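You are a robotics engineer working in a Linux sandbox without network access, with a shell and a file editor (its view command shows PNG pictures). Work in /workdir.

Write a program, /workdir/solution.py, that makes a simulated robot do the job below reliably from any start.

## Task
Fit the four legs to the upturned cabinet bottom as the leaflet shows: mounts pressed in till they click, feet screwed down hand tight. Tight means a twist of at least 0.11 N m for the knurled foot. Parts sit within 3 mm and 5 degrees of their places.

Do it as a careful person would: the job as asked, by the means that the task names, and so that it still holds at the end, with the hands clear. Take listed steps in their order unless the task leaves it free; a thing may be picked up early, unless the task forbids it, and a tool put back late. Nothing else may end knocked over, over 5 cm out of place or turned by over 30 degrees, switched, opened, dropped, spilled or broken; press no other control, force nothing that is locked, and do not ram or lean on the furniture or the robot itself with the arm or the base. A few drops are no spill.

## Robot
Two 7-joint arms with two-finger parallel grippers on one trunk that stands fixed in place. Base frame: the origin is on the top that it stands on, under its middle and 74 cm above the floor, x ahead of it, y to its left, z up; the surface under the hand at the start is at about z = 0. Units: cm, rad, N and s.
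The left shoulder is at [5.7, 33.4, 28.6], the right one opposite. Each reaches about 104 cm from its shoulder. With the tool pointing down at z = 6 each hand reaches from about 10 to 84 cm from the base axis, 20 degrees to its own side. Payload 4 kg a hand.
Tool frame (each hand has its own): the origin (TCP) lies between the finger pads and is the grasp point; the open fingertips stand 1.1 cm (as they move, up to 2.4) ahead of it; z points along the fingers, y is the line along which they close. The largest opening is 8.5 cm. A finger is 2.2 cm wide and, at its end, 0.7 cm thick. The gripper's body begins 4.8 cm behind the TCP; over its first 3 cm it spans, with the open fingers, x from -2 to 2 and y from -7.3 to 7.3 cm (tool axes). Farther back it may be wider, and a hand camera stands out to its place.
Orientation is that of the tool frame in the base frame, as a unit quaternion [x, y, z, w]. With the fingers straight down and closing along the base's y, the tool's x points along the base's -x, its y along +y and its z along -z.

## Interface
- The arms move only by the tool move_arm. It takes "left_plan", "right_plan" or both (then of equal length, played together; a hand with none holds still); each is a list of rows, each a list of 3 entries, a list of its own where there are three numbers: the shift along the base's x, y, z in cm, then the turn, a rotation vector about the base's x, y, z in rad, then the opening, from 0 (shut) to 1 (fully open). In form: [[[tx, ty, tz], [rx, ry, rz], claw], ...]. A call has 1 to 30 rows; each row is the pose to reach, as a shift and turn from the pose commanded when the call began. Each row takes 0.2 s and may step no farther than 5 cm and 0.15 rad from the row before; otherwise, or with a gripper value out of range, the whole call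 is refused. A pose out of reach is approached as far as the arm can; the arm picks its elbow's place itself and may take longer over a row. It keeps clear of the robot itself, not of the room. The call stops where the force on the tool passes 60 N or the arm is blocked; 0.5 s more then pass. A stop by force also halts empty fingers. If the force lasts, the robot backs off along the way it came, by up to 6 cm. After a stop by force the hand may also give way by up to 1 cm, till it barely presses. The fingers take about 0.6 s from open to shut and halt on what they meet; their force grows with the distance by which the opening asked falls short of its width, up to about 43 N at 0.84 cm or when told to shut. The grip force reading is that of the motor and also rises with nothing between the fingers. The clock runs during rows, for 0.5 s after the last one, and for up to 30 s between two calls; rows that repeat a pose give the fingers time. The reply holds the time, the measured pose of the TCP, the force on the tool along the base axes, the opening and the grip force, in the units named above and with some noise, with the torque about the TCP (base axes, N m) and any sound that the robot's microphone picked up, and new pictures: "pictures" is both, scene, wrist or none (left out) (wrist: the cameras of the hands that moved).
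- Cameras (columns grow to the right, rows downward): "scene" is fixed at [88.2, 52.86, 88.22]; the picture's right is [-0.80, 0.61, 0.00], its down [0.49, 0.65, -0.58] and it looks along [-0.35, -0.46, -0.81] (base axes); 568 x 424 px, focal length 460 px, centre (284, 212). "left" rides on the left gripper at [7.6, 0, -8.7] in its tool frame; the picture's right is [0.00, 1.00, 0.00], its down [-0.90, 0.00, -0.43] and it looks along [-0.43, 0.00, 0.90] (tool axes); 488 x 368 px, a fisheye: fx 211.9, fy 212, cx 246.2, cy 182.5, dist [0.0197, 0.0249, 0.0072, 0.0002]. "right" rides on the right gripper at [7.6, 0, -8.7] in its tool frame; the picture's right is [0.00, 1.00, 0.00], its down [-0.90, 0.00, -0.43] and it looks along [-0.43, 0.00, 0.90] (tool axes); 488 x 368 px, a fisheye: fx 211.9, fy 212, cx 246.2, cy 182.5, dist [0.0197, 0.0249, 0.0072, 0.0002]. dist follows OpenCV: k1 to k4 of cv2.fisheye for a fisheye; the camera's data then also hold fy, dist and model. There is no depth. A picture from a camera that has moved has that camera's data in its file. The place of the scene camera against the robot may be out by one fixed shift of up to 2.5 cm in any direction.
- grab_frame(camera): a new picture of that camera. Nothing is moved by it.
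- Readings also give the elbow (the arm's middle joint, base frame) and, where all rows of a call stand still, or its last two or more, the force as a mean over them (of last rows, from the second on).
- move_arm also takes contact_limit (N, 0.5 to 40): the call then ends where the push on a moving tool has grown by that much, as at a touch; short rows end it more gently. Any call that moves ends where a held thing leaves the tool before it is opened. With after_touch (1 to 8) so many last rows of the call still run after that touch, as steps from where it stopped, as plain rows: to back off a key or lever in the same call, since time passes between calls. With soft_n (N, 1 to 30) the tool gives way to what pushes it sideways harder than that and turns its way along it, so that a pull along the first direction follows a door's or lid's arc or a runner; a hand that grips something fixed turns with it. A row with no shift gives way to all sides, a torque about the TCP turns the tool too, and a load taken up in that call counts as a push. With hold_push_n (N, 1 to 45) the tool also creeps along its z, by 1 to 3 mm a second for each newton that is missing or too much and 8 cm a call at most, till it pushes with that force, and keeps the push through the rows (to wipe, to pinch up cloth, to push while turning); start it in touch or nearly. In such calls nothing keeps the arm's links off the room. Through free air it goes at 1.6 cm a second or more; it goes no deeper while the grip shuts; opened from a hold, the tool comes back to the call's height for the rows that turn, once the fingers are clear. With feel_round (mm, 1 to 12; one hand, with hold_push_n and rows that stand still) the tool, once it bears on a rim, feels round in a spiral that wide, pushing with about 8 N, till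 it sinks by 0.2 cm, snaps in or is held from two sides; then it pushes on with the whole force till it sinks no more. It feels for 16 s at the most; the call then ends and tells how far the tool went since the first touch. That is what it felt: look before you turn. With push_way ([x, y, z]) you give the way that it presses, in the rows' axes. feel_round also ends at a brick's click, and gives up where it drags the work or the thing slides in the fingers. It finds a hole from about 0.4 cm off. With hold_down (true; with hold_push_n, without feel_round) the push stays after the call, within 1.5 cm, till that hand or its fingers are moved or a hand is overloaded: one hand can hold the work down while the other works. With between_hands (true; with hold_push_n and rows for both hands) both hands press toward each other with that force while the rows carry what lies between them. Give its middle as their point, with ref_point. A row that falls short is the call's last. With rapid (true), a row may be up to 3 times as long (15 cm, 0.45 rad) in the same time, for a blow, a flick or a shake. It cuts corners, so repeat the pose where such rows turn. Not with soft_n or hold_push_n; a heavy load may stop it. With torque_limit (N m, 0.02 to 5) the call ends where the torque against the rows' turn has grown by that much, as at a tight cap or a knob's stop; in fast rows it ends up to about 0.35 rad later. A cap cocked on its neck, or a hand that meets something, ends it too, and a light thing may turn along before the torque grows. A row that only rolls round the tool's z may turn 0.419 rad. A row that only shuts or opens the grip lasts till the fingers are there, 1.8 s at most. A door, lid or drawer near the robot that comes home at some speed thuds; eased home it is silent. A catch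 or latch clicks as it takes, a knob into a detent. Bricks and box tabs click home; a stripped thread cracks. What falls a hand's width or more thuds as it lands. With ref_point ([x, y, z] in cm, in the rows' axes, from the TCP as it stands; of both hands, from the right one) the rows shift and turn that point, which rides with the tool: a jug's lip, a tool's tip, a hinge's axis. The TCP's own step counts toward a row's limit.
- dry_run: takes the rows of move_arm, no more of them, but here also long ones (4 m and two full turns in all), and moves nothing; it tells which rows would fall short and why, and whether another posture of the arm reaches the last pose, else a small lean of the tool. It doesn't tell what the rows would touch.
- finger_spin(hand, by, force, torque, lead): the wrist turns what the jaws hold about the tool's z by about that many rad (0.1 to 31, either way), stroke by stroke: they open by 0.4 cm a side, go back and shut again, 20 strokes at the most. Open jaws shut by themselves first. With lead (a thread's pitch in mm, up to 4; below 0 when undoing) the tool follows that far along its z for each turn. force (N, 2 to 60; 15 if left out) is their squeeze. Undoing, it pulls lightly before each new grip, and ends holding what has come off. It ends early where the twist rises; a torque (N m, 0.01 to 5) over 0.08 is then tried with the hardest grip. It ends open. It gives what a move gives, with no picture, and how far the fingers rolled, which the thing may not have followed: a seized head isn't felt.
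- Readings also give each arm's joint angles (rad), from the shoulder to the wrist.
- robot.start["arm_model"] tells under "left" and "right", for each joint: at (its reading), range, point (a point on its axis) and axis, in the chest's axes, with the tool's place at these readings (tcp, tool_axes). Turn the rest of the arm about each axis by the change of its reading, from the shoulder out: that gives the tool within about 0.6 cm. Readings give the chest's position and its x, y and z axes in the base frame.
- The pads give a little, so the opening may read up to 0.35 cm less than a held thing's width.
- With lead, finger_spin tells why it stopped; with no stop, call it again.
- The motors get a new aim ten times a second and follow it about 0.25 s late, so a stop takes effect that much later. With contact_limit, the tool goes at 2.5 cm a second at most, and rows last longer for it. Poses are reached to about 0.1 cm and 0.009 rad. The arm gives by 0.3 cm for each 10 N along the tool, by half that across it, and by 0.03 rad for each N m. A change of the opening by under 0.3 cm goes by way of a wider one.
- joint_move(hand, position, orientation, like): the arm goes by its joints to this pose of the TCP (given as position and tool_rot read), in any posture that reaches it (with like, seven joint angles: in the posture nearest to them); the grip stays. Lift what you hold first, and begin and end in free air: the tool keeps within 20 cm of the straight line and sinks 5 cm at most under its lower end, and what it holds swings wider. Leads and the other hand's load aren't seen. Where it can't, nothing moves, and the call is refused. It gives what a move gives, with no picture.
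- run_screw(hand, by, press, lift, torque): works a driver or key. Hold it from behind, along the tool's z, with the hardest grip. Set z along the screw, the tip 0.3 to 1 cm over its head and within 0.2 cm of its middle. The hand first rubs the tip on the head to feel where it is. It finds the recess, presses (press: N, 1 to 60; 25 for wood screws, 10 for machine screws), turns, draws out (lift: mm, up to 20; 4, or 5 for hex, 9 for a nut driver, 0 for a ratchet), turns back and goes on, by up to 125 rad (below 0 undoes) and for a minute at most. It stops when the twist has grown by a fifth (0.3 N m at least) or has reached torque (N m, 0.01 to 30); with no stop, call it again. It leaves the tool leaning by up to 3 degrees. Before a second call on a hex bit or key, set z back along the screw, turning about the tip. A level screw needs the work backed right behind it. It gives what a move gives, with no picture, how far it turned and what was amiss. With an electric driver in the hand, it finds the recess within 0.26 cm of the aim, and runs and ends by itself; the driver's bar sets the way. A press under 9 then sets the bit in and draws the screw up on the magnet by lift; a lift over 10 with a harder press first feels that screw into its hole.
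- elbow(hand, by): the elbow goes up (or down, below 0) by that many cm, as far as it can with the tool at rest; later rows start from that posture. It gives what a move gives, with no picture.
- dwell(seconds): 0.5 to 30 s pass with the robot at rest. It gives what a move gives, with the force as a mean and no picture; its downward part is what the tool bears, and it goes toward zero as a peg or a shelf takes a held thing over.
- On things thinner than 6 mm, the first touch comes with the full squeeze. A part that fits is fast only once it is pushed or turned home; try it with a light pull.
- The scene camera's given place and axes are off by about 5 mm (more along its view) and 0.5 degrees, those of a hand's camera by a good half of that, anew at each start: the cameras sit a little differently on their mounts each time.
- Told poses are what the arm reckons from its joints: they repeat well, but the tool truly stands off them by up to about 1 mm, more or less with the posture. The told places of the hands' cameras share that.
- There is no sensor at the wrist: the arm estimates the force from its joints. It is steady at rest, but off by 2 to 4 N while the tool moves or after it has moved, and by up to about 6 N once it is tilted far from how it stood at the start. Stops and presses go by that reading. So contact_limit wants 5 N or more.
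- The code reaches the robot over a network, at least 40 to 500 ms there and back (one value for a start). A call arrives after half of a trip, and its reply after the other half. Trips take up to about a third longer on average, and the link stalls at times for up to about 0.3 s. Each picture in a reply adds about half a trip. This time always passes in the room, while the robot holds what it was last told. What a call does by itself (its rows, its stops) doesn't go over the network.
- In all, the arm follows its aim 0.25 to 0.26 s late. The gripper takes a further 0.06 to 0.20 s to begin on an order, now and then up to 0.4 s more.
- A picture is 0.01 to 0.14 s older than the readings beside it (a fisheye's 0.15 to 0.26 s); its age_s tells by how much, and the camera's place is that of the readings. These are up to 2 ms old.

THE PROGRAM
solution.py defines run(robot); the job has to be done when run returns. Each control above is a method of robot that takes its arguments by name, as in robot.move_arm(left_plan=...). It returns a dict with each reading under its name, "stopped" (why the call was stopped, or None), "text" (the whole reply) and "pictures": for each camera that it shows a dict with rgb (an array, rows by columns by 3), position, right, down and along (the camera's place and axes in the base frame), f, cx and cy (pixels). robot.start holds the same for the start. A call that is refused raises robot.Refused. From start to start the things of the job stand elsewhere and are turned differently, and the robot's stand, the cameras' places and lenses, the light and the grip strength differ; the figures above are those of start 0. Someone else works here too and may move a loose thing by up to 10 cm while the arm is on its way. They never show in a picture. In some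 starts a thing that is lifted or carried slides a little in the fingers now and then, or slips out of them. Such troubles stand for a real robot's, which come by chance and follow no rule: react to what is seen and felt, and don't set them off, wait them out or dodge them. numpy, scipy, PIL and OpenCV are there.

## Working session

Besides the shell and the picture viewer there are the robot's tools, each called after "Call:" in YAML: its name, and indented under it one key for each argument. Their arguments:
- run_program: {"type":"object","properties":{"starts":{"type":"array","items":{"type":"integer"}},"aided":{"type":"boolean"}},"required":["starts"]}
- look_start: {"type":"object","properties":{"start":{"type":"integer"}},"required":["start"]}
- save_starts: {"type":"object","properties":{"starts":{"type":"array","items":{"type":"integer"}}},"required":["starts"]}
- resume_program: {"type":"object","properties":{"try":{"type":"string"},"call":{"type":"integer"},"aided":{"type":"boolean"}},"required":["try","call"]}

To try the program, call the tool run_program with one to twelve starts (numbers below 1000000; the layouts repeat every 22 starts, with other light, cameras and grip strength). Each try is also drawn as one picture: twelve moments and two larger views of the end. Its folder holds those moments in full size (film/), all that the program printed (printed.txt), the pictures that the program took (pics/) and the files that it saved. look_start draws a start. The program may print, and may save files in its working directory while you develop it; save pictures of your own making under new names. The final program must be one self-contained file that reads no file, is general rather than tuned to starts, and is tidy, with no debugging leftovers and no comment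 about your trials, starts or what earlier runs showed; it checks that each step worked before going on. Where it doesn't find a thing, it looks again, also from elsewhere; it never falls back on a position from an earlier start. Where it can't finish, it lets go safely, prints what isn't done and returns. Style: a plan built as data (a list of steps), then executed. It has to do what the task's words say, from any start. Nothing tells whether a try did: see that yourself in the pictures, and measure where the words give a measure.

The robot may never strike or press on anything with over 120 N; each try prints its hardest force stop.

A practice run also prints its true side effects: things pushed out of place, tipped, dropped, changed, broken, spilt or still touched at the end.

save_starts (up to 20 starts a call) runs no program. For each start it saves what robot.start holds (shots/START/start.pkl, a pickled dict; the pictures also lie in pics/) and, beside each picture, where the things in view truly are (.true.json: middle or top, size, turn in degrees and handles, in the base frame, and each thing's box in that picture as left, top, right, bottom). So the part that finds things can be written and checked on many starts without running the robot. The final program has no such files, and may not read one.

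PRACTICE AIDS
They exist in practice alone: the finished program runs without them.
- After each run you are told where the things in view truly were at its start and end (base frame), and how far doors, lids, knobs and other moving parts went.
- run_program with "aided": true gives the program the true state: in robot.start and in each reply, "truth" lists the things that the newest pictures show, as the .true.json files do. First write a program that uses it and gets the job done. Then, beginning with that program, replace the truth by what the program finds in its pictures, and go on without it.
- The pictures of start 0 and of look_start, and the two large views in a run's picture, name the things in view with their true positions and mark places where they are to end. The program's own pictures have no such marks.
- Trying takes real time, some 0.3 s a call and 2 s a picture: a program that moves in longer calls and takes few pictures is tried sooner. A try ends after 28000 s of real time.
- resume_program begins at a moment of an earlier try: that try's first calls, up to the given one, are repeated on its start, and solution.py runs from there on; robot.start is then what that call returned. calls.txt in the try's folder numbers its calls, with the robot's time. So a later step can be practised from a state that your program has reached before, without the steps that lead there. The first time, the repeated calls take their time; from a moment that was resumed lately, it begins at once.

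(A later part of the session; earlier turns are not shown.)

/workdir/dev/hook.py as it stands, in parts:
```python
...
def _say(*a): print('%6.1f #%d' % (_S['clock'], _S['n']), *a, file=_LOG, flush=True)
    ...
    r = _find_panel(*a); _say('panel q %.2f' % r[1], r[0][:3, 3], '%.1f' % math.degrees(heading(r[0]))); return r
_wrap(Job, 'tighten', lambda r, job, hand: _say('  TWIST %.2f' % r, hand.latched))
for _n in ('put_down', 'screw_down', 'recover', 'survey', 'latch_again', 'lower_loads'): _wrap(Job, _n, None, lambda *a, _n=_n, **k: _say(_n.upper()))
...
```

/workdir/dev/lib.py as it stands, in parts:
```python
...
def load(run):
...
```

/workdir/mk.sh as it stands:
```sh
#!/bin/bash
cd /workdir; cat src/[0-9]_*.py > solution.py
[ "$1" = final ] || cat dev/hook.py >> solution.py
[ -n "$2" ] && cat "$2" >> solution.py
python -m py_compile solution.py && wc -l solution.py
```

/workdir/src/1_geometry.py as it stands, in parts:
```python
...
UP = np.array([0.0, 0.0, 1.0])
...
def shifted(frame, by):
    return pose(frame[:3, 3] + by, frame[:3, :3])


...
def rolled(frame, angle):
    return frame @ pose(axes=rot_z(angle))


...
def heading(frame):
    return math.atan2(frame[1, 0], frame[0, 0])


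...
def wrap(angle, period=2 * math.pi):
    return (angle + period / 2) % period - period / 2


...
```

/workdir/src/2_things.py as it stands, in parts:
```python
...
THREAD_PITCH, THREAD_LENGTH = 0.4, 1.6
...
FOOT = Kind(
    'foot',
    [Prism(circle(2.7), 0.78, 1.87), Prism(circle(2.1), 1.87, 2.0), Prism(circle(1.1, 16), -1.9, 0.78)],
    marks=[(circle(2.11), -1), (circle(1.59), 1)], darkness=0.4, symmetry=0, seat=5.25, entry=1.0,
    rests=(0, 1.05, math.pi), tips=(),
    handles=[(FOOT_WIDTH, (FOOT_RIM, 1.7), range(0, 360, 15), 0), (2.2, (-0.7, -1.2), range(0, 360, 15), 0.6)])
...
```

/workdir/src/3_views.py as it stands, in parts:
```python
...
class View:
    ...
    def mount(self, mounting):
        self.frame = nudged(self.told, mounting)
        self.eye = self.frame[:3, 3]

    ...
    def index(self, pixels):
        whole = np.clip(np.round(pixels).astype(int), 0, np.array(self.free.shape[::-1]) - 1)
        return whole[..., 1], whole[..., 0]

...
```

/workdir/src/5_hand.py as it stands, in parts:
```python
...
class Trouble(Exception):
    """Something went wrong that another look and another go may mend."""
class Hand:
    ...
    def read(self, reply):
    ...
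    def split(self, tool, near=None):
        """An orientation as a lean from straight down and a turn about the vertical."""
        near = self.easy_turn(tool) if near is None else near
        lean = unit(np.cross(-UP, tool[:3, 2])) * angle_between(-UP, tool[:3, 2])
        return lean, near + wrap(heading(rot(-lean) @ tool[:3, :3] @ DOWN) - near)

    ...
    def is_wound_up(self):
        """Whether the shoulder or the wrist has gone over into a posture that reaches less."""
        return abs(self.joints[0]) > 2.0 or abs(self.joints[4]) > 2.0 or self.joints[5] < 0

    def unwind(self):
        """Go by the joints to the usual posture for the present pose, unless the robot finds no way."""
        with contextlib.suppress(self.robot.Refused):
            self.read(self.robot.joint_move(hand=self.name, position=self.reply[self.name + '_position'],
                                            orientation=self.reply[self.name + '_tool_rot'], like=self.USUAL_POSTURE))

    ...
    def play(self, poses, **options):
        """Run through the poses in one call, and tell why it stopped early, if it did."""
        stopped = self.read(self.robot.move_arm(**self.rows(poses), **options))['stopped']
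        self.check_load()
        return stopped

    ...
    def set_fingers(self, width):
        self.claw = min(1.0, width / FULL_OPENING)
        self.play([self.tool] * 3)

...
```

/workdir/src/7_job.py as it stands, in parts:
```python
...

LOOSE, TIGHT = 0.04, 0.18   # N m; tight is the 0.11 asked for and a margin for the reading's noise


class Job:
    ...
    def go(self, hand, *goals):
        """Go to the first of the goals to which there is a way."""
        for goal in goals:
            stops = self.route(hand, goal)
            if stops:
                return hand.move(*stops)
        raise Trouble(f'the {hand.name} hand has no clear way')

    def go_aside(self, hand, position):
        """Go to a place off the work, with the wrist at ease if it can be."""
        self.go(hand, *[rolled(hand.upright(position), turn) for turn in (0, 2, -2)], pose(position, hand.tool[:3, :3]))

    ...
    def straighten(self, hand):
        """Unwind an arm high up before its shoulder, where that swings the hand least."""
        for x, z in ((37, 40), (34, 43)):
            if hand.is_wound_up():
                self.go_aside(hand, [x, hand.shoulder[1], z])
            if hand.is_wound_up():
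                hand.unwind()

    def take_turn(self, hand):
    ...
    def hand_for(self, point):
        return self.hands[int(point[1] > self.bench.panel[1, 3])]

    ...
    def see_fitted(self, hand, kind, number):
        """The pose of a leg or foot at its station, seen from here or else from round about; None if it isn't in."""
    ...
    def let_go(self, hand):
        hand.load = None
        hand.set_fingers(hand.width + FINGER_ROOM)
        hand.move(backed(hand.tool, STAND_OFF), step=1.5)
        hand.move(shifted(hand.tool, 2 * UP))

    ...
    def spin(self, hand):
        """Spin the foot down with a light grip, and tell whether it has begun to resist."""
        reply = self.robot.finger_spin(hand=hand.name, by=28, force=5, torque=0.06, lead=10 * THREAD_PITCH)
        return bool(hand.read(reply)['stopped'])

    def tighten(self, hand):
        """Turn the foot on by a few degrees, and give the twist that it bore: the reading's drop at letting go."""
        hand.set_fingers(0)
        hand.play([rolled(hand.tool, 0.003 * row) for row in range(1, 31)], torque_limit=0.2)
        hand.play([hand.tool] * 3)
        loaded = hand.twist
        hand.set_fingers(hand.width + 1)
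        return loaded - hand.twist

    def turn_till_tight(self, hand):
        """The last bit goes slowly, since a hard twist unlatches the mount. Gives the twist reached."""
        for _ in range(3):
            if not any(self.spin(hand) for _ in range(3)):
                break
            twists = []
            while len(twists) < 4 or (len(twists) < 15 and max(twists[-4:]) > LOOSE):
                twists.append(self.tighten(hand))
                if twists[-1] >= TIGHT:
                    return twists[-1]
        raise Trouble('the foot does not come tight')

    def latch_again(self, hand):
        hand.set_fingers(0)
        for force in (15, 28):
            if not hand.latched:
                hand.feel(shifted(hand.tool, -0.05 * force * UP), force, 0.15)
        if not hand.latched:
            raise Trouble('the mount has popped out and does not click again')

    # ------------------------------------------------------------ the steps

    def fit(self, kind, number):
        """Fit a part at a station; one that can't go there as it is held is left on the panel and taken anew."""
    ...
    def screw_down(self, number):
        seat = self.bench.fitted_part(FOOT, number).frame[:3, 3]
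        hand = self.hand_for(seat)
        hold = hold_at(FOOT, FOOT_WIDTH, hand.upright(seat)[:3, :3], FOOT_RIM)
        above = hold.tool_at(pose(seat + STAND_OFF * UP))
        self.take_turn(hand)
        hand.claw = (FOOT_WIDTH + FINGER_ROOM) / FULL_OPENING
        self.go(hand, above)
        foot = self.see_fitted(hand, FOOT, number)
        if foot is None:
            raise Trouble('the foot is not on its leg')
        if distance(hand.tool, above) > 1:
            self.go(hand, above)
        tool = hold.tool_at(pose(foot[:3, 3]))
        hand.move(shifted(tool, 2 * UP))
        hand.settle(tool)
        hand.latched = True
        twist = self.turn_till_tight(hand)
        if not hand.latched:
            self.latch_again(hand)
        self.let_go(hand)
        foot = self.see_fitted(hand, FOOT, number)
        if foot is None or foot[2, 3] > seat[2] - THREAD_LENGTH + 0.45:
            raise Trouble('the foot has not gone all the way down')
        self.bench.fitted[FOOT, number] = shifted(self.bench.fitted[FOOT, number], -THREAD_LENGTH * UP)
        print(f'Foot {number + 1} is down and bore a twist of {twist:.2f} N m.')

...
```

```bash
cd /workdir; for s in 6 102 11; do grep -E "torque_limit|TWIST|finger_spin|SCREW" runs/020_start$s/log.txt | sed -E "s/ +/ /g; s/\{'torque_limit': 0.2\}//; s/\{'hand.*lead': 4.0\}//; s/the commanded pose.*//; s/\(left hand\)|\(right hand\)//" | cut -c1-200 | awk '/TWIST/{printf " => %s\n", $4; next} /move_arm/{printf "   %s", $0; next} {print}' | cut -c1-220; done | head -120
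```

```text
 431.6 #274 SCREW_DOWN
 500.9 #282 finger_spin  [62.11, -8.2, 14.36] F [0.0, 0.7, -1.6] Mz 0.22 op 6.56 ['fingers rolled: 16.057', 'strokes: 6']
 552.2 #283 finger_spin  [62.14, -8.24, 13.97] F [-0.4, -1.4, -0.7] Mz 0.04 op 6.56 ['fingers rolled: 8.762', 'strokes: 5', 'stopped: the twist at the wrist rose to the torque asked for']
    558.6 #285 move_arm  [62.16, -8.24, 13.99] F [0.8, -0.4, -0.4] Mz 0.32 op 5.24 ['stopped in row 20 : the torque grew by the amount asked;  => 0.03
    570.1 #289 move_arm  [62.17, -8.23, 14.0] F [1.0, 0.2, -1.5] Mz 0.39 op 5.24 [] => 0.23
 612.1 #318 SCREW_DOWN
 680.2 #326 finger_spin  [62.26, 14.26, 14.48] F [0.9, -0.2, 0.6] Mz 0.23 op 6.68 ['fingers rolled: 15.533', 'strokes: 6']
 731.8 #327 finger_spin  [62.19, 14.31, 14.12] F [1.2, -1.1, -0.1] Mz 0.13 op 6.77 ['fingers rolled: 8.762', 'strokes: 5', 'stopped: the twist at the wrist rose to the torque asked for']
    739.9 #329 move_arm  [62.22, 14.28, 14.13] F [2.2, -1.5, 1.0] Mz 0.25 op 5.4 [] => 0.12
    752.2 #333 move_arm  [62.21, 14.28, 14.15] F [2.1, -0.8, 0.5] Mz 0.33 op 5.4 [] => 0.24
 794.5 #362 SCREW_DOWN
 863.5 #370 finger_spin  [43.83, -8.2, 14.43] F [-1.1, -0.4, -2.4] Mz 0.21 op 6.8 ['fingers rolled: 16.581', 'strokes: 6']
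 913.5 #371 finger_spin  [43.75, -8.25, 13.92] F [-0.7, -0.7, -1.0] Mz 0.12 op 6.68 ['fingers rolled: 8.308', 'strokes: 5', 'stopped: the twist at the wrist rose to the torque asked for']
    920.1 #373 move_arm  [43.76, -8.26, 13.94] F [-1.0, -1.1, -0.5] Mz 0.34 op 5.4 ['stopped in row 20 : the torque grew by the amount asked;  => 0.17
    926.6 #377 move_arm  [43.77, -8.25, 13.96] F [-1.0, 1.0, -2.6] Mz 0.21 op 5.4 ['stopped in row 8 : the torque grew by the amount asked;  => 0.05
    932.3 #381 move_arm  [43.78, -8.25, 13.97] F [-0.9, 0.3, -1.5] Mz 0.21 op 5.4 ['stopped in row 4 : the torque grew by the amount asked;  => -0.05
    941.6 #385 move_arm  [43.76, -8.21, 14.01] F [-0.9, 0.0, -2.4] Mz 0.28 op 5.4 ['stopped in row 14 : the torque grew by the amount asked;  => 0.15
    947.8 #389 move_arm  [43.76, -8.2, 14.02] F [-0.8, 1.4, -2.9] Mz 0.3 op 5.4 ['stopped in row 6 : the torque grew by the amount asked;  => 0.08
    959.3 #393 move_arm  [43.75, -8.19, 14.02] F [0.7, -0.3, -0.4] Mz 0.23 op 5.4 [] => 0.13
    966.1 #397 move_arm  [43.76, -8.2, 14.03] F [0.2, 0.2, -1.4] Mz 0.31 op 5.36 ['stopped in row 9 : the torque grew by the amount asked;  => 0.08
    978.7 #401 move_arm  [43.75, -8.18, 14.04] F [0.5, 0.6, -1.0] Mz 0.26 op 5.36 [] => 0.27
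1079.8 #462 SCREW_DOWN
1147.8 #470 finger_spin  [43.87, 14.27, 14.23] F [-0.2, -0.9, -0.3] Mz 0.15 op 6.52 ['fingers rolled: 16.057', 'strokes: 6']
1198.7 #471 finger_spin  [43.78, 14.19, 13.8] F [0.5, -1.3, -0.1] Mz 0.01 op 6.52 ['fingers rolled: 8.762', 'strokes: 5', 'stopped: the twist at the wrist rose to the torque asked for']
   1204.4 #473 move_arm  [43.79, 14.2, 13.81] F [0.8, -1.8, 0.7] Mz 0.24 op 5.24 ['stopped in row 14 : the torque grew by the amount asked;  => 0.08
   1210.9 #477 move_arm  [43.8, 14.19, 13.82] F [1.1, -1.9, 1.0] Mz 0.36 op 5.24 ['stopped in row 8 : the torque grew by the amount asked;  => 0.15
   1225.4 #481 move_arm  [43.82, 14.19, 13.82] F [1.0, -0.9, 1.6] Mz 0.21 op 5.24 [] => 0.13
   1234.8 #485 move_arm  [43.83, 14.19, 13.83] F [-0.1, -1.2, 1.6] Mz 0.21 op 5.28 ['stopped in row 15 : the torque grew by the amount asked;  => 0.21
 601.9 #304 SCREW_DOWN
 671.2 #310 finger_spin  [57.13, -13.16, 14.28] F [-0.2, -1.4, -0.4] Mz 0.04 op 6.53 ['fingers rolled: 16.232', 'strokes: 6']
 722.4 #311 finger_spin  [57.17, -13.39, 13.88] F [0.0, -1.0, -0.3] Mz 0.11 op 6.57 ['fingers rolled: 8.325', 'strokes: 5', 'stopped: the twist at the wrist rose to the torque asked for']
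    731.6 #313 move_arm  [57.18, -13.37, 13.9] F [-1.3, -0.7, -0.5] Mz 0.24 op 5.28 ['stopped in row 29 : the torque grew by the amount asked;  => 0.10
    745.4 #317 move_arm  [57.18, -13.35, 13.91] F [0.0, -0.6, 0.1] Mz 0.23 op 5.28 [] => 0.22
 796.7 #346 SCREW_DOWN
 868.3 #354 finger_spin  [57.17, 9.23, 14.23] F [1.7, -0.7, -1.2] Mz -0.01 op 6.47 ['fingers rolled: 15.533', 'strokes: 6']
 920.0 #355 finger_spin  [57.27, 9.35, 13.81] F [0.3, 0.0, 0.1] Mz -0.26 op 6.53 ['fingers rolled: 8.779', 'strokes: 5', 'stopped: the twist at the wrist rose to the torque asked for']
    928.9 #357 move_arm  [57.29, 9.3, 13.84] F [1.6, 0.0, -0.2] Mz 0.03 op 5.25 [] => 0.18
 988.3 #387 SCREW_DOWN
1063.3 #395 finger_spin  [38.73, -13.11, 14.25] F [0.7, -1.8, -0.3] Mz 0.12 op 6.6 ['fingers rolled: 16.755', 'strokes: 6']
1114.4 #396 finger_spin  [38.73, -13.16, 13.85] F [1.2, -1.0, -0.5] Mz 0.02 op 6.6 ['fingers rolled: 7.871', 'strokes: 5', 'stopped: the twist at the wrist rose to the torque asked for']
   1124.4 #398 move_arm  [38.7, -13.12, 13.88] F [0.0, -0.8, 0.0] Mz 0.18 op 5.35 [] => 0.18
1177.0 #427 SCREW_DOWN
1248.0 #435 finger_spin  [38.8, 9.17, 14.22] F [1.1, 0.2, 1.1] Mz 0.0 op 6.53 ['fingers rolled: 16.057', 'strokes: 6']
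1299.5 #436 finger_spin  [38.9, 9.39, 13.89] F [2.3, -0.3, -1.0] Mz 0.09 op 6.57 ['fingers rolled: 8.762', 'strokes: 5', 'stopped: the twist at the wrist rose to the torque asked for']
   1308.7 #438 move_arm  [38.93, 9.35, 13.91] F [1.1, 0.3, 0.4] Mz 0.15 op 5.31 [] => 0.12
   1320.8 #442 move_arm  [38.93, 9.34, 13.93] F [1.8, -0.4, 1.0] Mz 0.16 op 5.31 ['stopped in row 20 : the torque grew by the amount asked;  => 0.13
   1336.4 #446 move_arm  [38.93, 9.31, 13.94] F [1.2, 1.4, -2.5] Mz 0.19 op 5.35 ['stopped in row 30 : the torque grew by the amount asked;  => 0.17
   1345.6 #450 move_arm  [38.93, 9.29, 13.96] F [0.9, 1.1, 0.3] Mz 0.18 op 5.35 ['stopped in row 9 : the torque grew by the amount asked;  => 0.10
   1354.4 #454 move_arm  [38.96, 9.28, 13.99] F [0.6, 2.0, 0.0] Mz 0.19 op 5.35 ['stopped in row 9 : the torque grew by the amount asked;  => 0.14
   1362.8 #458 move_arm  [38.97, 9.27, 14.01] F [1.7, 0.0, -0.3] Mz 0.23 op 5.35 ['stopped in row 9 : the torque grew by the amount asked;  => 0.10
   1371.8 #462 move_arm  [38.97, 9.26, 14.03] F [0.6, 1.4, 0.7] Mz 0.24 op 5.35 ['stopped in row 10 : the torque grew by the amount asked;  => 0.15
   1381.3 #466 move_arm  [38.97, 9.24, 14.07] F [-0.4, 0.2, -0.1] Mz 0.24 op 5.41 ['stopped in row 11 : the torque grew by the amount asked;  => 0.16
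   1389.4 #470 move_arm  [38.98, 9.23, 14.09] F [0.3, -0.1, -1.2] Mz 0.2 op 5.41 ['stopped in row 7 : the torque grew by the amount asked;  => 0.12
   1403.6 #474 move_arm  [39.0, 9.21, 14.1] F [0.6, 0.3, 0.7] Mz 0.23 op 5.41 [] => 0.25
 821.5 #472 SCREW_DOWN
 890.6 #480 finger_spin  [62.14, -8.2, 14.08] F [-1.7, 0.5, -1.6] Mz 0.03 op 6.53 ['fingers rolled: 16.057', 'strokes: 6']
 941.5 #481 finger_spin  [62.1, -8.23, 13.69] F [-1.1, -2.0, -2.5] Mz 0.02 op 6.53 ['fingers rolled: 8.779', 'strokes: 5', 'stopped: the twist at the wrist rose to the torque asked for']
    950.6 #483 move_arm  [62.15, -8.22, 13.71] F [1.2, 0.2, -2.8] Mz 0.16 op 5.23 ['stopped in row 25 : the torque grew by the amount asked;  => 0.14
    960.1 #487 move_arm  [62.15, -8.22, 13.72] F [0.8, -0.7, -1.4] Mz 0.22 op 5.23 ['stopped in row 21 : the torque grew by the amount asked;  => 0.20
1120.8 #580 SCREW_DOWN
1188.9 #588 finger_spin  [62.2, 14.25, 14.38] F [1.2, 0.4, 0.2] Mz 0.05 op 6.65 ['fingers rolled: 15.359', 'strokes: 6']
1240.5 #589 finger_spin  [62.14, 14.07, 13.9] F [-0.1, -0.2, 0.9] Mz 0.03 op 6.72 ['fingers rolled: 8.936', 'strokes: 5', 'stopped: the twist at the wrist rose to the torque asked for']
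   1250.5 #591 move_arm  [62.13, 14.14, 13.93] F [-0.3, -0.3, 1.0] Mz 0.17 op 5.33 [] => 0.12
   1263.8 #595 move_arm  [62.16, 14.09, 13.96] F [-0.3, 0.4, 1.0] Mz 0.25 op 5.33 ['stopped in row 30 : the torque grew by the amount asked;  => 0.14
   1275.8 #599 move_arm  [62.17, 14.11, 13.97] F [0.0, 0.6, 1.3] Mz 0.15 op 5.28 [] => 0.15
   1287.5 #603 move_arm  [62.16, 14.11, 13.98] F [0.5, 0.1, 1.5] Mz 0.16 op 5.23 ['stopped in row 25 : the torque grew by the amount asked;  => 0.13
   1301.6 #607 move_arm  [62.15, 14.1, 13.99] F [-0.5, 0.2, 0.1] Mz 0.12 op 5.23 [] => 0.20
1347.2 #636 SCREW_DOWN
1417.5 #644 finger_spin  [43.72, -8.11, 14.11] F [0.2, 0.6, -3.2] Mz 0.05 op 6.67 ['fingers rolled: 16.581', 'strokes: 6']
1468.1 #645 finger_spin  [43.65, -8.26, 13.76] F [0.5, -1.9, -4.2] Mz 0.15 op 6.6 ['fingers rolled: 8.308', 'strokes: 5', 'stopped: the twist at the wrist rose to the torque asked for']
   1478.4 #647 move_arm  [43.7, -8.23, 13.77] F [-0.2, -0.6, -2.2] Mz 0.17 op 5.33 [] => 0.00
   1487.0 #651 move_arm  [43.7, -8.23, 13.79] F [0.7, -0.5, -2.2] Mz 0.28 op 5.28 ['stopped in row 11 : the torque grew by the amount asked;  => 0.14
   1499.1 #655 move_arm  [43.71, -8.21, 13.78] F [0.4, -1.8, -2.9] Mz 0.13 op 5.23 [] => 0.08
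   1509.2 #659 move_arm  [43.7, -8.22, 13.78] F [0.9, -0.5, -3.2] Mz 0.32 op 5.23 ['stopped in row 17 : the torque grew by the amount asked;  => 0.17
   1520.5 #663 move_arm  [43.72, -8.2, 13.78] F [1.5, -2.5, -1.9] Mz 0.24 op 5.23 [] => 0.21
1565.7 #692 SCREW_DOWN
1635.0 #700 finger_spin  [43.84, 14.24, 14.24] F [-0.3, 1.3, 1.7] Mz 0.09 op 6.65 ['fingers rolled: 16.057', 'strokes: 6']
1686.4 #701 finger_spin  [43.86, 14.32, 13.77] F [-0.6, 0.4, 0.5] Mz 0.14 op 6.77 ['fingers rolled: 8.762', 'strokes: 5', 'stopped: the twist at the wrist rose to the torque asked for']
   1695.4 #703 move_arm  [43.87, 14.3, 13.79] F [0.4, -0.5, 2.6] Mz 0.23 op 5.4 [] => 0.18
```

```bash
cd /workdir; cat > dev/t13.py <<'E'
import pickle, numpy as np, glob, sys, re
for d in sorted(sum([glob.glob('runs/%s_*'%a) for a in sys.argv[1:]],[])):
    try: V=pickle.load(open(d+'/views.pkl','rb'))
    except Exception: continue
    log=open(d+'/log.txt').read().split('\n')
    for i,l in enumerate(log):
        if 'SCREW_DOWN' in l:
            tw=[];rolled=0;views=[];c0=int(l.split()[1][1:])
            c1=None
            for m in log[i+1:]:
                if 'TWIST' in m: tw.append(float(m.split()[3]))
                r=re.search(r'rolled: ([\d.]+)',m)
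                if r: rolled+=float(r.group(1))
                if 'INPLACE' in m:
                    views.append(int(m.split()[1][1:]))
                    if len(views)==2: break
                if 'TROUBLE' in m: break
            if len(views)<2: continue
            out=[]
            for c in views:
                v=[v for v in V if v['call']<=c][-1]
                T=v['truth']; p=v['tool'][:2,3]
                f=min([t for t in T if t['name']=='knurled foot'],key=lambda t:np.linalg.norm(np.array(t['centre'][:2])-p))
                g=min([t for t in T if t['name']=='cabinet leg'],key=lambda t:np.linalg.norm(np.array(t['centre'][:2])-p))
                out.append((f['yaw'],g['yaw'],f['centre'][2]))
            (f0,g0,z0),(f1,g1,z1)=out
            w=lambda a:(a+180)%360-180
            print(d[5:],'foot turned %6.1f leg %5.1f rel %6.1f  z %.2f %.2f rolled %.2f (%.0f)'%(w(f0-f1),w(g0-g1),w(f0-f1-(g0-g1)),z0,z1,rolled,w(np.degrees(rolled))),tw)
E
python dev/t13.py 020
```

```text
020_start1 foot turned    0.0 leg   3.0 rel   -3.0  z 12.70 11.10 rolled 24.84 (-17) [0.13, 0.14, 0.14, 0.19]
020_start1 foot turned   -6.0 leg   2.0 rel   -8.0  z 12.70 11.20 rolled 24.80 (-19) [0.19]
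020_start1 foot turned   -4.0 leg   3.0 rel   -7.0  z 12.70 11.20 rolled 24.89 (-14) [0.18]
020_start1 foot turned   -4.0 leg   1.0 rel   -5.0  z 12.70 11.10 rolled 24.82 (-18) [0.09, 0.21]
020_start102 foot turned   -3.0 leg   2.0 rel   -5.0  z 12.70 11.10 rolled 24.56 (-33) [0.1, 0.22]
020_start102 foot turned   -8.0 leg   2.0 rel  -10.0  z 12.70 11.20 rolled 24.31 (-47) [0.18]
020_start102 foot turned   -7.0 leg   2.0 rel   -9.0  z 12.70 11.20 rolled 24.63 (-29) [0.18]
020_start102 foot turned    4.0 leg   2.0 rel    2.0  z 12.70 11.10 rolled 24.82 (-18) [0.12, 0.13, 0.17, 0.1, 0.14, 0.1, 0.15, 0.16, 0.12, 0.25]
020_start104 foot turned   -7.0 leg   2.0 rel   -9.0  z 12.70 11.20 rolled 24.82 (-18) [0.17, 0.22]
020_start104 foot turned   -8.0 leg   3.0 rel  -11.0  z 12.70 11.20 rolled 24.30 (-48) [0.19]
020_start104 foot turned   -6.0 leg   3.0 rel   -9.0  z 12.70 11.20 rolled 24.89 (-14) [0.25]
020_start104 foot turned   -3.0 leg   3.0 rel   -6.0  z 12.70 11.10 rolled 24.82 (-18) [0.16, 0.12, 0.19]
020_start106 foot turned   -2.0 leg   3.0 rel   -5.0  z 12.70 11.10 rolled 24.54 (-34) [0.14, 0.21]
020_start106 foot turned   -3.0 leg   2.0 rel   -5.0  z 12.70 11.10 rolled 24.30 (-48) [0.15, 0.17, 0.23]
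020_start106 foot turned   -6.0 leg   2.0 rel   -8.0  z 12.70 11.20 rolled 24.63 (-29) [0.18]
020_start106 foot turned   -7.0 leg   3.0 rel  -10.0  z 12.70 11.20 rolled 24.82 (-18) [0.18]
020_start11 foot turned   -5.0 leg   3.0 rel   -8.0  z 12.70 11.10 rolled 24.84 (-17) [0.14, 0.2]
020_start11 foot turned    2.0 leg   2.0 rel    0.0  z 12.70 11.10 rolled 24.30 (-48) [0.12, 0.14, 0.15, 0.13, 0.2]
020_start11 foot turned    3.0 leg   2.0 rel    1.0  z 12.70 11.10 rolled 24.89 (-14) [0.0, 0.14, 0.08, 0.17, 0.21]
020_start11 foot turned   -5.0 leg   3.0 rel   -8.0  z 12.70 11.20 rolled 24.82 (-18) [0.18]
020_start112 foot turned   -6.0 leg   2.0 rel   -8.0  z 12.70 11.20 rolled 24.82 (-18) [0.19]
020_start112 foot turned   -7.0 leg   3.0 rel  -10.0  z 12.70 11.20 rolled 24.80 (-19) [0.18]
020_start112 foot turned   -9.0 leg   2.0 rel  -11.0  z 12.70 11.20 rolled 24.89 (-14) [0.21]
020_start112 foot turned   -5.0 leg   2.0 rel   -7.0  z 12.70 11.20 rolled 24.64 (-28) [0.19]
020_start113 foot turned   -7.0 leg   3.0 rel  -10.0  z 12.70 11.20 rolled 24.82 (-18) [0.21]
020_start113 foot turned   -6.0 leg   2.0 rel   -8.0  z 12.70 11.10 rolled 24.80 (-19) [0.18]
020_start113 foot turned   -3.0 leg   2.0 rel   -5.0  z 12.70 11.10 rolled 24.45 (-39) [0.14, 0.12, 0.26]
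020_start113 foot turned   -2.0 leg   2.0 rel   -4.0  z 12.70 11.10 rolled 24.82 (-18) [0.17, 0.19]
020_start4 foot turned   -5.0 leg   2.0 rel   -7.0  z 12.70 11.20 rolled 24.82 (-18) [0.21]
020_start4 foot turned    1.0 leg   2.0 rel   -1.0  z 12.70 11.10 rolled 24.30 (-48) [0.16, 0.13, 0.09, 0.11, 0.14, 0.22]
020_start4 foot turned   -1.0 leg   2.0 rel   -3.0  z 12.70 11.10 rolled 24.89 (-14) [0.13, 0.09, 0.18]
020_start4 foot turned    3.0 leg   3.0 rel    0.0  z 12.70 11.10 rolled 24.82 (-18) [0.17, 0.15, 0.11, 0.21]
020_start5009 foot turned    3.0 leg   3.0 rel    0.0  z 12.70 11.10 rolled 24.82 (-18) [0.13, 0.13, 0.11, 0.1, 0.08, 0.2]
020_start5009 foot turned   -3.0 leg   2.0 rel   -5.0  z 12.70 11.10 rolled 24.30 (-48) [0.13, 0.15, 0.26]
020_start5009 foot turned   -2.0 leg   2.0 rel   -4.0  z 12.70 11.10 rolled 24.45 (-39) [0.11, 0.13, 0.2]
020_start5009 foot turned   -5.0 leg   2.0 rel   -7.0  z 12.70 11.20 rolled 24.84 (-17) [0.26]
020_start6 foot turned   -3.0 leg   3.0 rel   -6.0  z 12.70 11.10 rolled 24.82 (-18) [0.03, 0.23]
020_start6 foot turned   -4.0 leg   2.0 rel   -6.0  z 12.70 11.10 rolled 24.30 (-48) [0.12, 0.24]
020_start6 foot turned    2.0 leg   3.0 rel   -1.0  z 12.70 11.10 rolled 24.89 (-14) [0.17, 0.05, -0.05, 0.15, 0.08, 0.13, 0.08, 0.27]
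020_start6 foot turned   -3.0 leg   2.0 rel   -5.0  z 12.70 11.10 rolled 24.82 (-18) [0.08, 0.15, 0.13, 0.21]
```

```bash
cd /workdir; ls dev runs | tr '\n' ' '; for d in runs/00[2-9]_* runs/01[0-5]_* runs/01[7-9]*; do n=$(grep -c "Mz" $d/log.txt 2>/dev/null); p=$(wc -l < $d/printed.txt); echo "$d $n $p"; done | tr '\n' ';'
```

```text
dev: base.py cal.pkl cal0.py cal_0.pkl cov.py e1.py e2.py e3.py e4.py e5.py e6.py e7.py e8.py e9.py hook.py lib.py mont.py off.py src_v1 src_v2 sum.sh survey.pkl t1.py t10.py t11.py t12.py t13.py t2.py t3.py t4.py t5.py t6.py t7.py t8.py t9.py t_cal.py t_dim.py t_dims.py t_g.py t_jig.py t_jig2.py t_leaf.py t_mask.py t_ov.py t_plate.py t_survey.py t_tint.py x1.py  runs: 003_start2 004_start12 005_start0 006_start0 007_start0 008_start0 009_start0 010_start0 011_start0 011_start12 011_start18 011_start2 011_start3 011_start6 012_start23 012_start26 012_start27 012_start29 012_start30 012_start32 012_start33 012_start35 012_start36 012_start41 012_start43 012_start47 013_start0 014_start100 014_start101 015_start101 016_start100 016_start102 016_start103 016_start104 016_start105 016_start106 016_start107 016_start108 016_start109 016_start110 016_start112 016_start113 017_start104 019_start104 020_start1 020_start102 020_start104 020_start106 020_start11 020_start112 020_start113 020_start4 020_start5009 020_start6 runs/003_start2  ;runs/004_start12  225;runs/005_start0  14;runs/006_start0  24;runs/007_start0  22;runs/008_start0  19;runs/009_start0  27;runs/010_start0  48;runs/011_start0  2;runs/011_start12  2;runs/011_start18  1;runs/011_start2  2;runs/011_start3  2;runs/011_start6  2;runs/012_start23  0;runs/012_start26  0;runs/012_start27  0;runs/012_start29  0;runs/012_start30  0;runs/012_start32  0;runs/012_start33  0;runs/012_start35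  0;runs/012_start36  0;runs/012_start41  0;runs/012_start43  0;runs/012_start47  0;runs/013_start0  26;runs/014_start100 4 6;runs/014_start101 48 1;runs/015_start101  30;runs/017_start104  37;runs/019_start104  18;bash: runs/003_start2/printed.txt: No such file or directory
```

```bash
cd /workdir; cat > dev/x2.py <<'E'


def run(robot):
    hand = Hand(robot, 'right', -1)
    def tr():
        hand.play([hand.tool], pictures='wrist')
        T = hand.reply['truth']; p = hand.tool[:2, 3]
        return [min([t for t in T if t['name'] == n], key=lambda t: np.linalg.norm(np.array(t['centre'][:2]) - p))['yaw'] for n in ('knurled foot', 'cabinet leg', 'leg mount')] + [t['yaw'] for t in T if 'panel' in t['name']]
    def rest(n=4):
        out = []
        for _ in range(n):
            hand.play([hand.tool] * 3); out.append(hand.twist)
        return out
    hand.claw = hand.width / 8.5
    print('open', rest(), tr())
    hand.set_fingers(0)
    print('shut', rest(), tr())
    h0 = heading(hand.tool)
    for k in range(24):
        hand.play([rolled(hand.tool, 0.003 * row) for row in range(1, 8)])
        m = hand.twist
        r = rest(3)
        print(k, 'turn %.3f' % -wrap(heading(hand.tool) - h0), 'moving', m, 'rest', r, tr(), hand.latched)
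        if np.mean(r) > 0.62 or hand.latched is False: break
    hand.set_fingers(hand.width + 1)
    print('open', rest(), tr())
E
./mk.sh final dev/x2.py
```

```text
1500 solution.py
```

Call:
resume_program:
  try: "runs/020_start6"
  call: 283
  aided: true

```text
start 6: the program ran to its end; ended at 667 s after 92 calls; force stops 0; side effects: none; picture: runs/021_start6/film.png
truly, at the start (base frame, cm): cabinet leg middle [69.4, 39.5, 5.2], turned -18.0 degrees; cabinet leg middle [69.0, 28.5, 5.2], turned 70.0 degrees; cabinet leg middle [39.5, 44.7, 5.2], turned -132.0 degrees; cabinet leg middle [52.9, 42.8, 5.2], turned 76.0 degrees; leg mount middle [71.5, -21.0, 2.4], turned 69.0 degrees; leg mount middle [68.0, -36.5, 2.8], turned 57.0 degrees; leg mount middle [56.4, -22.3, 3.1], turned 85.0 degrees; leg mount middle [50.9, -31.5, 3.1], turned 180.0 degrees; knurled foot middle [32.2, -26.1, 2.0], turned -99.0 degrees; knurled foot middle [37.5, -37.8, 2.9], turned 177.0 degrees; knurled foot middle [48.4, 30.8, 3.0], turned -161.0 degrees; knurled foot middle [34.9, 28.8, 1.9], turned -176.0 degrees; cabinet bottom panel middle [53.0, 3.0, 1.8], turned 90.0 degrees; leg job board middle [53.5, 3.0, 1.9], turned 90.0 degrees; leg leaflet middle [20.8, 1.3, 13.3], turned 85.0 degrees
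truly, at the end (base frame, cm): cabinet leg middle [62.2, 14.2, 7.5], turned -90.0 degrees; cabinet leg middle [62.2, -8.2, 7.5], turned 88.0 degrees; cabinet leg middle [43.8, 14.2, 7.5], turned -180.0 degrees; cabinet leg middle [43.8, -8.2, 7.5], turned 0.0 degrees; leg mount middle [62.2, 14.2, 3.5], turned 90.0 degrees; leg mount middle [43.8, 14.2, 3.5], turned 90.0 degrees; leg mount middle [62.2, -8.2, 3.5], turned 89.0 degrees; leg mount middle [43.8, -8.2, 3.5], turned 90.0 degrees; knurled foot middle [62.2, -8.2, 11.1], turned -71.0 degrees; knurled foot middle [37.5, -37.8, 2.9], turned 177.0 degrees; knurled foot middle [48.4, 30.8, 3.0], turned -161.0 degrees; knurled foot middle [34.9, 28.8, 1.9], turned -176.0 degrees; cabinet bottom panel middle [53.0, 3.0, 1.8], turned 90.0 degrees; leg job board middle [53.5, 3.0, 1.9], turned 90.0 degrees; leg leaflet middle [20.8, 1.3, 13.3], turned 85.0 degrees
open [0.03, 0.05, 0.03, 0.03] [-59.0, 90.0, 90.0, 90.0]
shut [0.18, 0.13, 0.17, 0.16] [-59.0, 90.0, 90.0, 90.0]
0 turn 0.026 moving 0.09 rest [0.05, 0.04, 0.08] [-60.0, 89.0, 90.0, 90.0] None
1 turn 0.044 moving 0.14 rest [0.15, 0.1, 0.09] [-61.0, 88.0, 90.0, 90.0] None
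2 turn 0.060 moving 0.29 rest [0.25, 0.27, 0.25] [-62.0, 87.0, 90.0, 90.0] None
3 turn 0.078 moving 0.28 rest [0.26, 0.25, 0.28] [-63.0, 87.0, 90.0, 90.0] None
4 turn 0.100 moving 0.32 rest [0.28, 0.27, 0.29] [-64.0, 86.0, 90.0, 90.0] None
5 turn 0.121 moving 0.41 rest [0.31, 0.3, 0.27] [-65.0, 86.0, 90.0, 90.0] None
6 turn 0.141 moving 0.28 rest [0.26, 0.27, 0.21] [-67.0, 86.0, 90.0, 90.0] None
7 turn 0.158 moving 0.27 rest [0.27, 0.27, 0.23] [-68.0, 86.0, 90.0, 90.0] None
8 turn 0.181 moving 0.34 rest [0.31, 0.3, 0.29] [-69.0, 86.0, 90.0, 90.0] None
9 turn 0.208 moving 0.33 rest [0.38, 0.38, 0.38] [-70.0, 86.0, 90.0, 90.0] None
10 turn 0.225 moving 0.36 rest [0.38, 0.35, 0.33] [-71.0, 86.0, 90.0, 90.0] None
11 turn 0.249 moving 0.37 rest [0.33, 0.31, 0.31] [-72.0, 86.0, 90.0, 90.0] None
12 turn 0.263 moving 0.51 rest [0.56, 0.54, 0.5] [-73.0, 86.0, 90.0, 90.0] None
13 turn 0.279 moving 0.51 rest [0.5, 0.54, 0.55] [-73.0, 85.0, 90.0, 90.0] None
14 turn 0.301 moving 0.63 rest [0.61, 0.61, 0.6] [-74.0, 84.0, 89.0, 90.0] False
open [0.16, 0.16, 0.17, 0.16] [-71.0, 88.0, 89.0, 90.0]
```

```bash
cd /workdir; cat > dev/x2.py <<'E'


def run(robot):
    hand = Hand(robot, 'right', -1)
    def tr():
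        hand.play([hand.tool], pictures='wrist')
        T = hand.reply['truth']; p = hand.tool[:2, 3]
        a = [min([t for t in T if t['name'] == n], key=lambda t: np.linalg.norm(np.array(t['centre'][:2]) - p))['yaw'] for n in ('knurled foot', 'cabinet leg', 'leg mount')]
        return a, a[0] - a[1]
    hand.claw = hand.width / 8.5
    print('open', tr())
    total = 0
    for k in range(45):
        hand.set_fingers(0)
        h0 = hand.tool; m0 = hand.twist
        st = hand.play([rolled(hand.tool, 0.003 * row) for row in range(1, 31)], torque_limit=0.2)
        m1 = hand.twist
        hand.play([hand.tool] * 3)
        loaded = hand.twist
        turn = -wrap(heading(hand.tool) - heading(h0)); total += turn
        hand.set_fingers(hand.width + 1)
        print(k, 'turn %.3f total %.2f' % (turn, total), 'M %.2f %.2f %.2f %.2f' % (m0, m1, loaded, hand.twist), 'tw %.2f' % (loaded - hand.twist), bool(st), hand.latched, tr() if k < 8 or k % 6 == 0 else '', 'z %.2f' % hand.tool[2, 3])
        if hand.latched is False: break
E
./mk.sh final dev/x2.py
```

```text
1497 solution.py
```

Call:
resume_program:
  try: "runs/020_start6"
  call: 283
  aided: true

```text
start 6: the program ran to its end; ended at 908 s after 195 calls; force stops 0; side effects: none; picture: runs/022_start6/film.png
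truly, at the start (base frame, cm): cabinet leg middle [69.4, 39.5, 5.2], turned -18.0 degrees; cabinet leg middle [69.0, 28.5, 5.2], turned 70.0 degrees; cabinet leg middle [39.5, 44.7, 5.2], turned -132.0 degrees; cabinet leg middle [52.9, 42.8, 5.2], turned 76.0 degrees; leg mount middle [71.5, -21.0, 2.4], turned 69.0 degrees; leg mount middle [68.0, -36.5, 2.8], turned 57.0 degrees; leg mount middle [56.4, -22.3, 3.1], turned 85.0 degrees; leg mount middle [50.9, -31.5, 3.1], turned 180.0 degrees; knurled foot middle [32.2, -26.1, 2.0], turned -99.0 degrees; knurled foot middle [37.5, -37.8, 2.9], turned 177.0 degrees; knurled foot middle [48.4, 30.8, 3.0], turned -161.0 degrees; knurled foot middle [34.9, 28.8, 1.9], turned -176.0 degrees; cabinet bottom panel middle [53.0, 3.0, 1.8], turned 90.0 degrees; leg job board middle [53.5, 3.0, 1.9], turned 90.0 degrees; leg leaflet middle [20.8, 1.3, 13.3], turned 85.0 degrees
truly, at the end (base frame, cm): cabinet leg middle [62.3, 14.2, 7.5], turned -90.0 degrees; cabinet leg middle [62.2, -8.2, 7.5], turned 87.0 degrees; cabinet leg middle [43.8, 14.2, 7.5], turned -180.0 degrees; cabinet leg middle [43.8, -8.2, 7.5], turned 0.0 degrees; leg mount middle [62.2, 14.2, 3.5], turned 90.0 degrees; leg mount middle [43.8, 14.2, 3.5], turned 90.0 degrees; leg mount middle [62.2, -8.2, 3.5], turned 90.0 degrees; leg mount middle [43.8, -8.2, 3.5], turned 90.0 degrees; knurled foot middle [62.2, -8.2, 11.1], turned -71.0 degrees; knurled foot middle [37.5, -37.8, 2.9], turned 177.0 degrees; knurled foot middle [48.4, 30.9, 3.0], turned -161.0 degrees; knurled foot middle [34.9, 28.8, 1.9], turned -176.0 degrees; cabinet bottom panel middle [53.0, 3.0, 1.8], turned 90.0 degrees; leg job board middle [53.5, 3.0, 1.9], turned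 90.0 degrees; leg leaflet middle [20.8, 1.3, 13.3], turned 85.0 degrees
al 0.42 M 0.14 0.29 0.26 0.03 tw 0.23 True None  z 14.14
14 turn 0.010 total 0.43 M 0.04 0.24 0.22 0.22 tw 0.00 True None  z 14.15
15 turn 0.008 total 0.44 M 0.14 0.24 0.25 0.14 tw 0.11 True None  z 14.16
16 turn 0.010 total 0.45 M 0.10 0.30 0.31 0.22 tw 0.09 True None  z 14.18
17 turn 0.008 total 0.46 M 0.28 0.36 0.28 0.15 tw 0.13 True None  z 14.18
18 turn 0.026 total 0.49 M 0.11 0.25 0.30 0.07 tw 0.23 True None ([-71.0, 87.0, 90.0], -158.0) z 14.19
19 turn 0.007 total 0.49 M -0.03 0.34 0.34 0.33 tw 0.01 True None  z 14.20
20 turn 0.026 total 0.52 M 0.30 0.50 0.45 0.10 tw 0.35 True None  z 14.21
21 turn 0.016 total 0.54 M 0.01 0.16 0.16 0.05 tw 0.11 True None  z 14.23
22 turn 0.014 total 0.55 M 0.10 0.26 0.32 0.08 tw 0.24 True None  z 14.25
23 turn 0.019 total 0.57 M 0.06 0.44 0.44 0.07 tw 0.37 True None  z 14.26
24 turn 0.016 total 0.58 M 0.09 0.23 0.21 0.12 tw 0.09 True None ([-71.0, 87.0, 90.0], -158.0) z 14.27
25 turn 0.007 total 0.59 M 0.07 0.20 0.16 0.13 tw 0.03 True None  z 14.28
26 turn 0.010 total 0.60 M 0.10 0.36 0.39 0.24 tw 0.15 True None  z 14.30
27 turn 0.014 total 0.62 M 0.08 0.22 0.24 0.13 tw 0.11 True None  z 14.31
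28 turn 0.022 total 0.64 M 0.13 0.27 0.27 0.05 tw 0.22 True None  z 14.33
29 turn 0.014 total 0.65 M 0.03 0.22 0.24 0.07 tw 0.17 True None  z 14.34
30 turn 0.012 total 0.66 M 0.07 0.15 0.13 0.05 tw 0.08 True None ([-71.0, 87.0, 90.0], -158.0) z 14.35
31 turn 0.013 total 0.68 M -0.02 0.26 0.26 0.05 tw 0.21 True None  z 14.36
32 turn 0.022 total 0.70 M 0.07 0.18 0.17 0.03 tw 0.14 True None  z 14.35
33 turn 0.009 total 0.71 M 0.02 0.23 0.19 0.01 tw 0.18 True None  z 14.36
34 turn 0.016 total 0.72 M 0.00 0.04 0.07 -0.10 tw 0.17 True None  z 14.38
35 turn 0.019 total 0.74 M -0.10 0.21 0.24 0.15 tw 0.09 True None  z 14.38
36 turn 0.019 total 0.76 M 0.16 0.28 0.23 0.10 tw 0.13 True None ([-71.0, 87.0, 90.0], -158.0) z 14.40
37 turn 0.012 total 0.77 M 0.06 0.17 0.19 0.14 tw 0.05 True None  z 14.41
38 turn 0.012 total 0.78 M 0.10 0.20 0.22 0.19 tw 0.03 True None  z 14.42
39 turn 0.012 total 0.80 M 0.15 0.31 0.32 0.29 tw 0.03 True None  z 14.43
40 turn 0.021 total 0.82 M 0.25 0.33 0.33 0.13 tw 0.20 True None  z 14.44
41 turn 0.013 total 0.83 M 0.07 0.14 0.17 0.02 tw 0.15 True None  z 14.46
42 turn 0.013 total 0.84 M 0.01 0.13 0.17 0.00 tw 0.17 True None ([-71.0, 87.0, 90.0], -158.0) z 14.47
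43 turn 0.018 total 0.86 M 0.13 0.33 0.34 0.16 tw 0.18 True None  z 14.48
44 turn 0.026 total 0.89 M 0.19 0.37 0.40 0.04 tw 0.36 True None  z 14.49
```

```bash
cd /workdir; head -16 runs/022_start6/printed.txt
```

```text
open ([-59.0, 90.0, 90.0], -149.0)
0 turn 0.050 total 0.05 M 0.09 0.27 0.29 0.16 tw 0.13 True None ([-62.0, 87.0, 90.0], -149.0) z 13.97
1 turn 0.090 total 0.14 M 0.17 0.33 0.33 0.13 tw 0.20 False None ([-65.0, 87.0, 90.0], -152.0) z 13.99
2 turn 0.013 total 0.15 M 0.11 0.32 0.31 0.18 tw 0.13 True None ([-65.0, 87.0, 90.0], -152.0) z 14.00
3 turn 0.082 total 0.23 M 0.25 0.15 0.16 0.06 tw 0.10 False None ([-69.0, 87.0, 90.0], -156.0) z 14.01
4 turn 0.025 total 0.26 M 0.12 0.30 0.29 0.17 tw 0.12 True None ([-70.0, 87.0, 90.0], -157.0) z 14.03
5 turn 0.028 total 0.29 M 0.10 0.26 0.24 0.10 tw 0.14 True None ([-71.0, 87.0, 90.0], -158.0) z 14.04
6 turn 0.025 total 0.31 M 0.17 0.36 0.33 0.12 tw 0.21 True None ([-71.0, 87.0, 90.0], -158.0) z 14.05
7 turn 0.020 total 0.33 M 0.12 0.23 0.19 0.12 tw 0.07 True None ([-71.0, 87.0, 90.0], -158.0) z 14.06
8 turn 0.020 total 0.35 M 0.19 0.42 0.45 0.30 tw 0.15 True None  z 14.08
9 turn 0.018 total 0.37 M 0.18 0.33 0.34 0.24 tw 0.10 True None  z 14.09
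10 turn 0.013 total 0.38 M 0.15 0.43 0.38 0.07 tw 0.31 True None  z 14.10
11 turn 0.017 total 0.40 M 0.13 0.18 0.19 0.02 tw 0.17 True None  z 14.11
12 turn 0.009 total 0.41 M 0.02 0.22 0.20 0.19 tw 0.01 True None ([-71.0, 87.0, 90.0], -158.0) z 14.13
13 turn 0.014 total 0.42 M 0.14 0.29 0.26 0.03 tw 0.23 True None  z 14.14
14 turn 0.010 total 0.43 M 0.04 0.24 0.22 0.22 tw 0.00 True None  z 14.15
```

```bash
cd /workdir; cp -r src dev/src_v3; python - <<'E'
import re
p='src/7_job.py'; s=open(p).read()
a=s.index('    def tighten(self, hand):'); b=s.index('    def latch_again')
s=s[:a]+'''    def tighten(self, hand):
        """Turn the foot on by a few degrees. Gives the turn, and the twist borne: the reading's drop at letting go."""
        hand.set_fingers(0)
        before = heading(hand.tool)
        hand.play([rolled(hand.tool, 0.003 * row) for row in range(1, 31)], torque_limit=0.2)
        hand.play([hand.tool] * 3)
        turn, loaded = wrap(before - heading(hand.tool)), hand.twist
        hand.set_fingers(hand.width + 1)
        return turn, loaded - hand.twist

    def turn_till_tight(self, hand, loose):
        """Turn the foot till it goes no farther, and give the twist that it bore.

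        The last bit goes slowly, since a hard twist unlatches the mount."""
        strokes, hand.latched = [], True
        for _ in range(40):
            if loose:
                strokes = []
                if not any(self.spin(hand) for _ in range(3)):
                    break
            strokes.append(self.tighten(hand))
            turns, twists = np.transpose(strokes)
            borne = np.sort(twists)[-3:].mean()
            if not hand.latched:
                self.latch_again(hand)
                hand.set_fingers(hand.width + 1)
            if len(strokes) >= 5 and turns[-5:].sum() < STALL and borne >= TIGHT:
                return borne
            loose = len(strokes) >= 4 and turns[-3:].min() > 0.08 and twists[-4:].mean() < LOOSE
        raise Trouble('the foot does not come tight')

'''+s[b:]
s=s.replace('''        hand.latched = True
        twist = self.turn_till_tight(hand)
        if not hand.latched:
            self.latch_again(hand)
        self.let_go(hand)
        foot = self.see_fitted(hand, FOOT, number)
        if foot is None or foot[2, 3] > seat[2] - THREAD_LENGTH + 0.45:
            raise Trouble('the foot has not gone all the way down')
        self.bench.fitted[FOOT, number] = shifted(self.bench.fitted[FOOT, number], -THREAD_LENGTH * UP)
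''','''        twist = self.turn_till_tight(hand, loose=foot[2, 3] > home + 0.3)
        self.let_go(hand)
        foot = self.see_fitted(hand, FOOT, number)
        if foot is None or foot[2, 3] > home + 0.45:
            raise Trouble('the foot has not gone all the way down')
        self.bench.fitted[FOOT, number] = shifted(self.bench.fitted[FOOT, number], -THREAD_LENGTH * UP)
''')
s=s.replace('''        hand = self.hand_for(seat)
        hold = hold_at''','''        hand, home = self.hand_for(seat), seat[2] - THREAD_LENGTH
        hold = hold_at''')
s=s.replace('''LOOSE, TIGHT = 0.04, 0.18   # N m; tight is the 0.11 asked for and a margin for the reading's noise
''','''LOOSE, TIGHT = 0.06, 0.18   # N m; tight is the 0.11 asked for and a margin for the reading's noise
STALL = 0.11                # rad; what five strokes turn by the give of arm and pads alone
''')
s=s.replace('''        for x, z in ((37, 40), (34, 43)):
            if hand.is_wound_up():
                self.go_aside(hand, [x, hand.shoulder[1], z])
            if hand.is_wound_up():
                hand.unwind()
''','''        for x, z in ((37, 40), (34, 43)):
            if hand.is_wound_up():
                self.go_aside(hand, [x, hand.shoulder[1], z])
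                hand.unwind()
''')
open(p,'w').write(s)
p='src/5_hand.py'; s=open(p).read()
s=s.replace("abs(self.joints[0]) > 2.0 or","abs(self.joints[0]) > 1.65 or")
open(p,'w').write(s)
p='dev/hook.py'; s=open(p).read()
s=s.replace("_say('  TWIST %.2f' % r, hand.latched)","_say('  TWIST %.2f' % r[1], '%.3f' % r[0], hand.latched)")
open(p,'w').write(s)
E
cat > dev/x2.py <<'E'


def run(robot):
    job = Job(robot); hand = job.hands[0]
    def tr():
        hand.play([hand.tool], pictures='wrist')
        T = hand.reply['truth']; p = hand.tool[:2, 3]
        a = [min([t for t in T if t['name'] == n], key=lambda t: np.linalg.norm(np.array(t['centre'][:2]) - p)) for n in ('knurled foot', 'cabinet leg', 'leg mount')]
        return [(t['yaw'], t['centre'], t['tilt']) for t in a]
    hand.claw = hand.width / 8.5
    t0 = job.tighten
    def t(h):
        r = t0(h); print(np.round(r, 3), h.latched); return r
    job.tighten = t
    print('open', tr())
    print(job.turn_till_tight(hand, False), tr())
    hand.set_fingers(0)
    for k in range(12):
        hand.play([rolled(hand.tool, 0.003 * row) for row in range(1, 6)])
        if not hand.latched: break
    print('popped', hand.twist, tr())
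    hand.set_fingers(hand.width + 1)
    print('released', tr())
    job.latch_again(hand)
    print('latched', hand.latched, hand.reply['right_wrist_force'], tr())
    hand.set_fingers(hand.width + 1)
    print(job.turn_till_tight(hand, False), tr())
E
./mk.sh final dev/x2.py
```

```text
1508 solution.py
```

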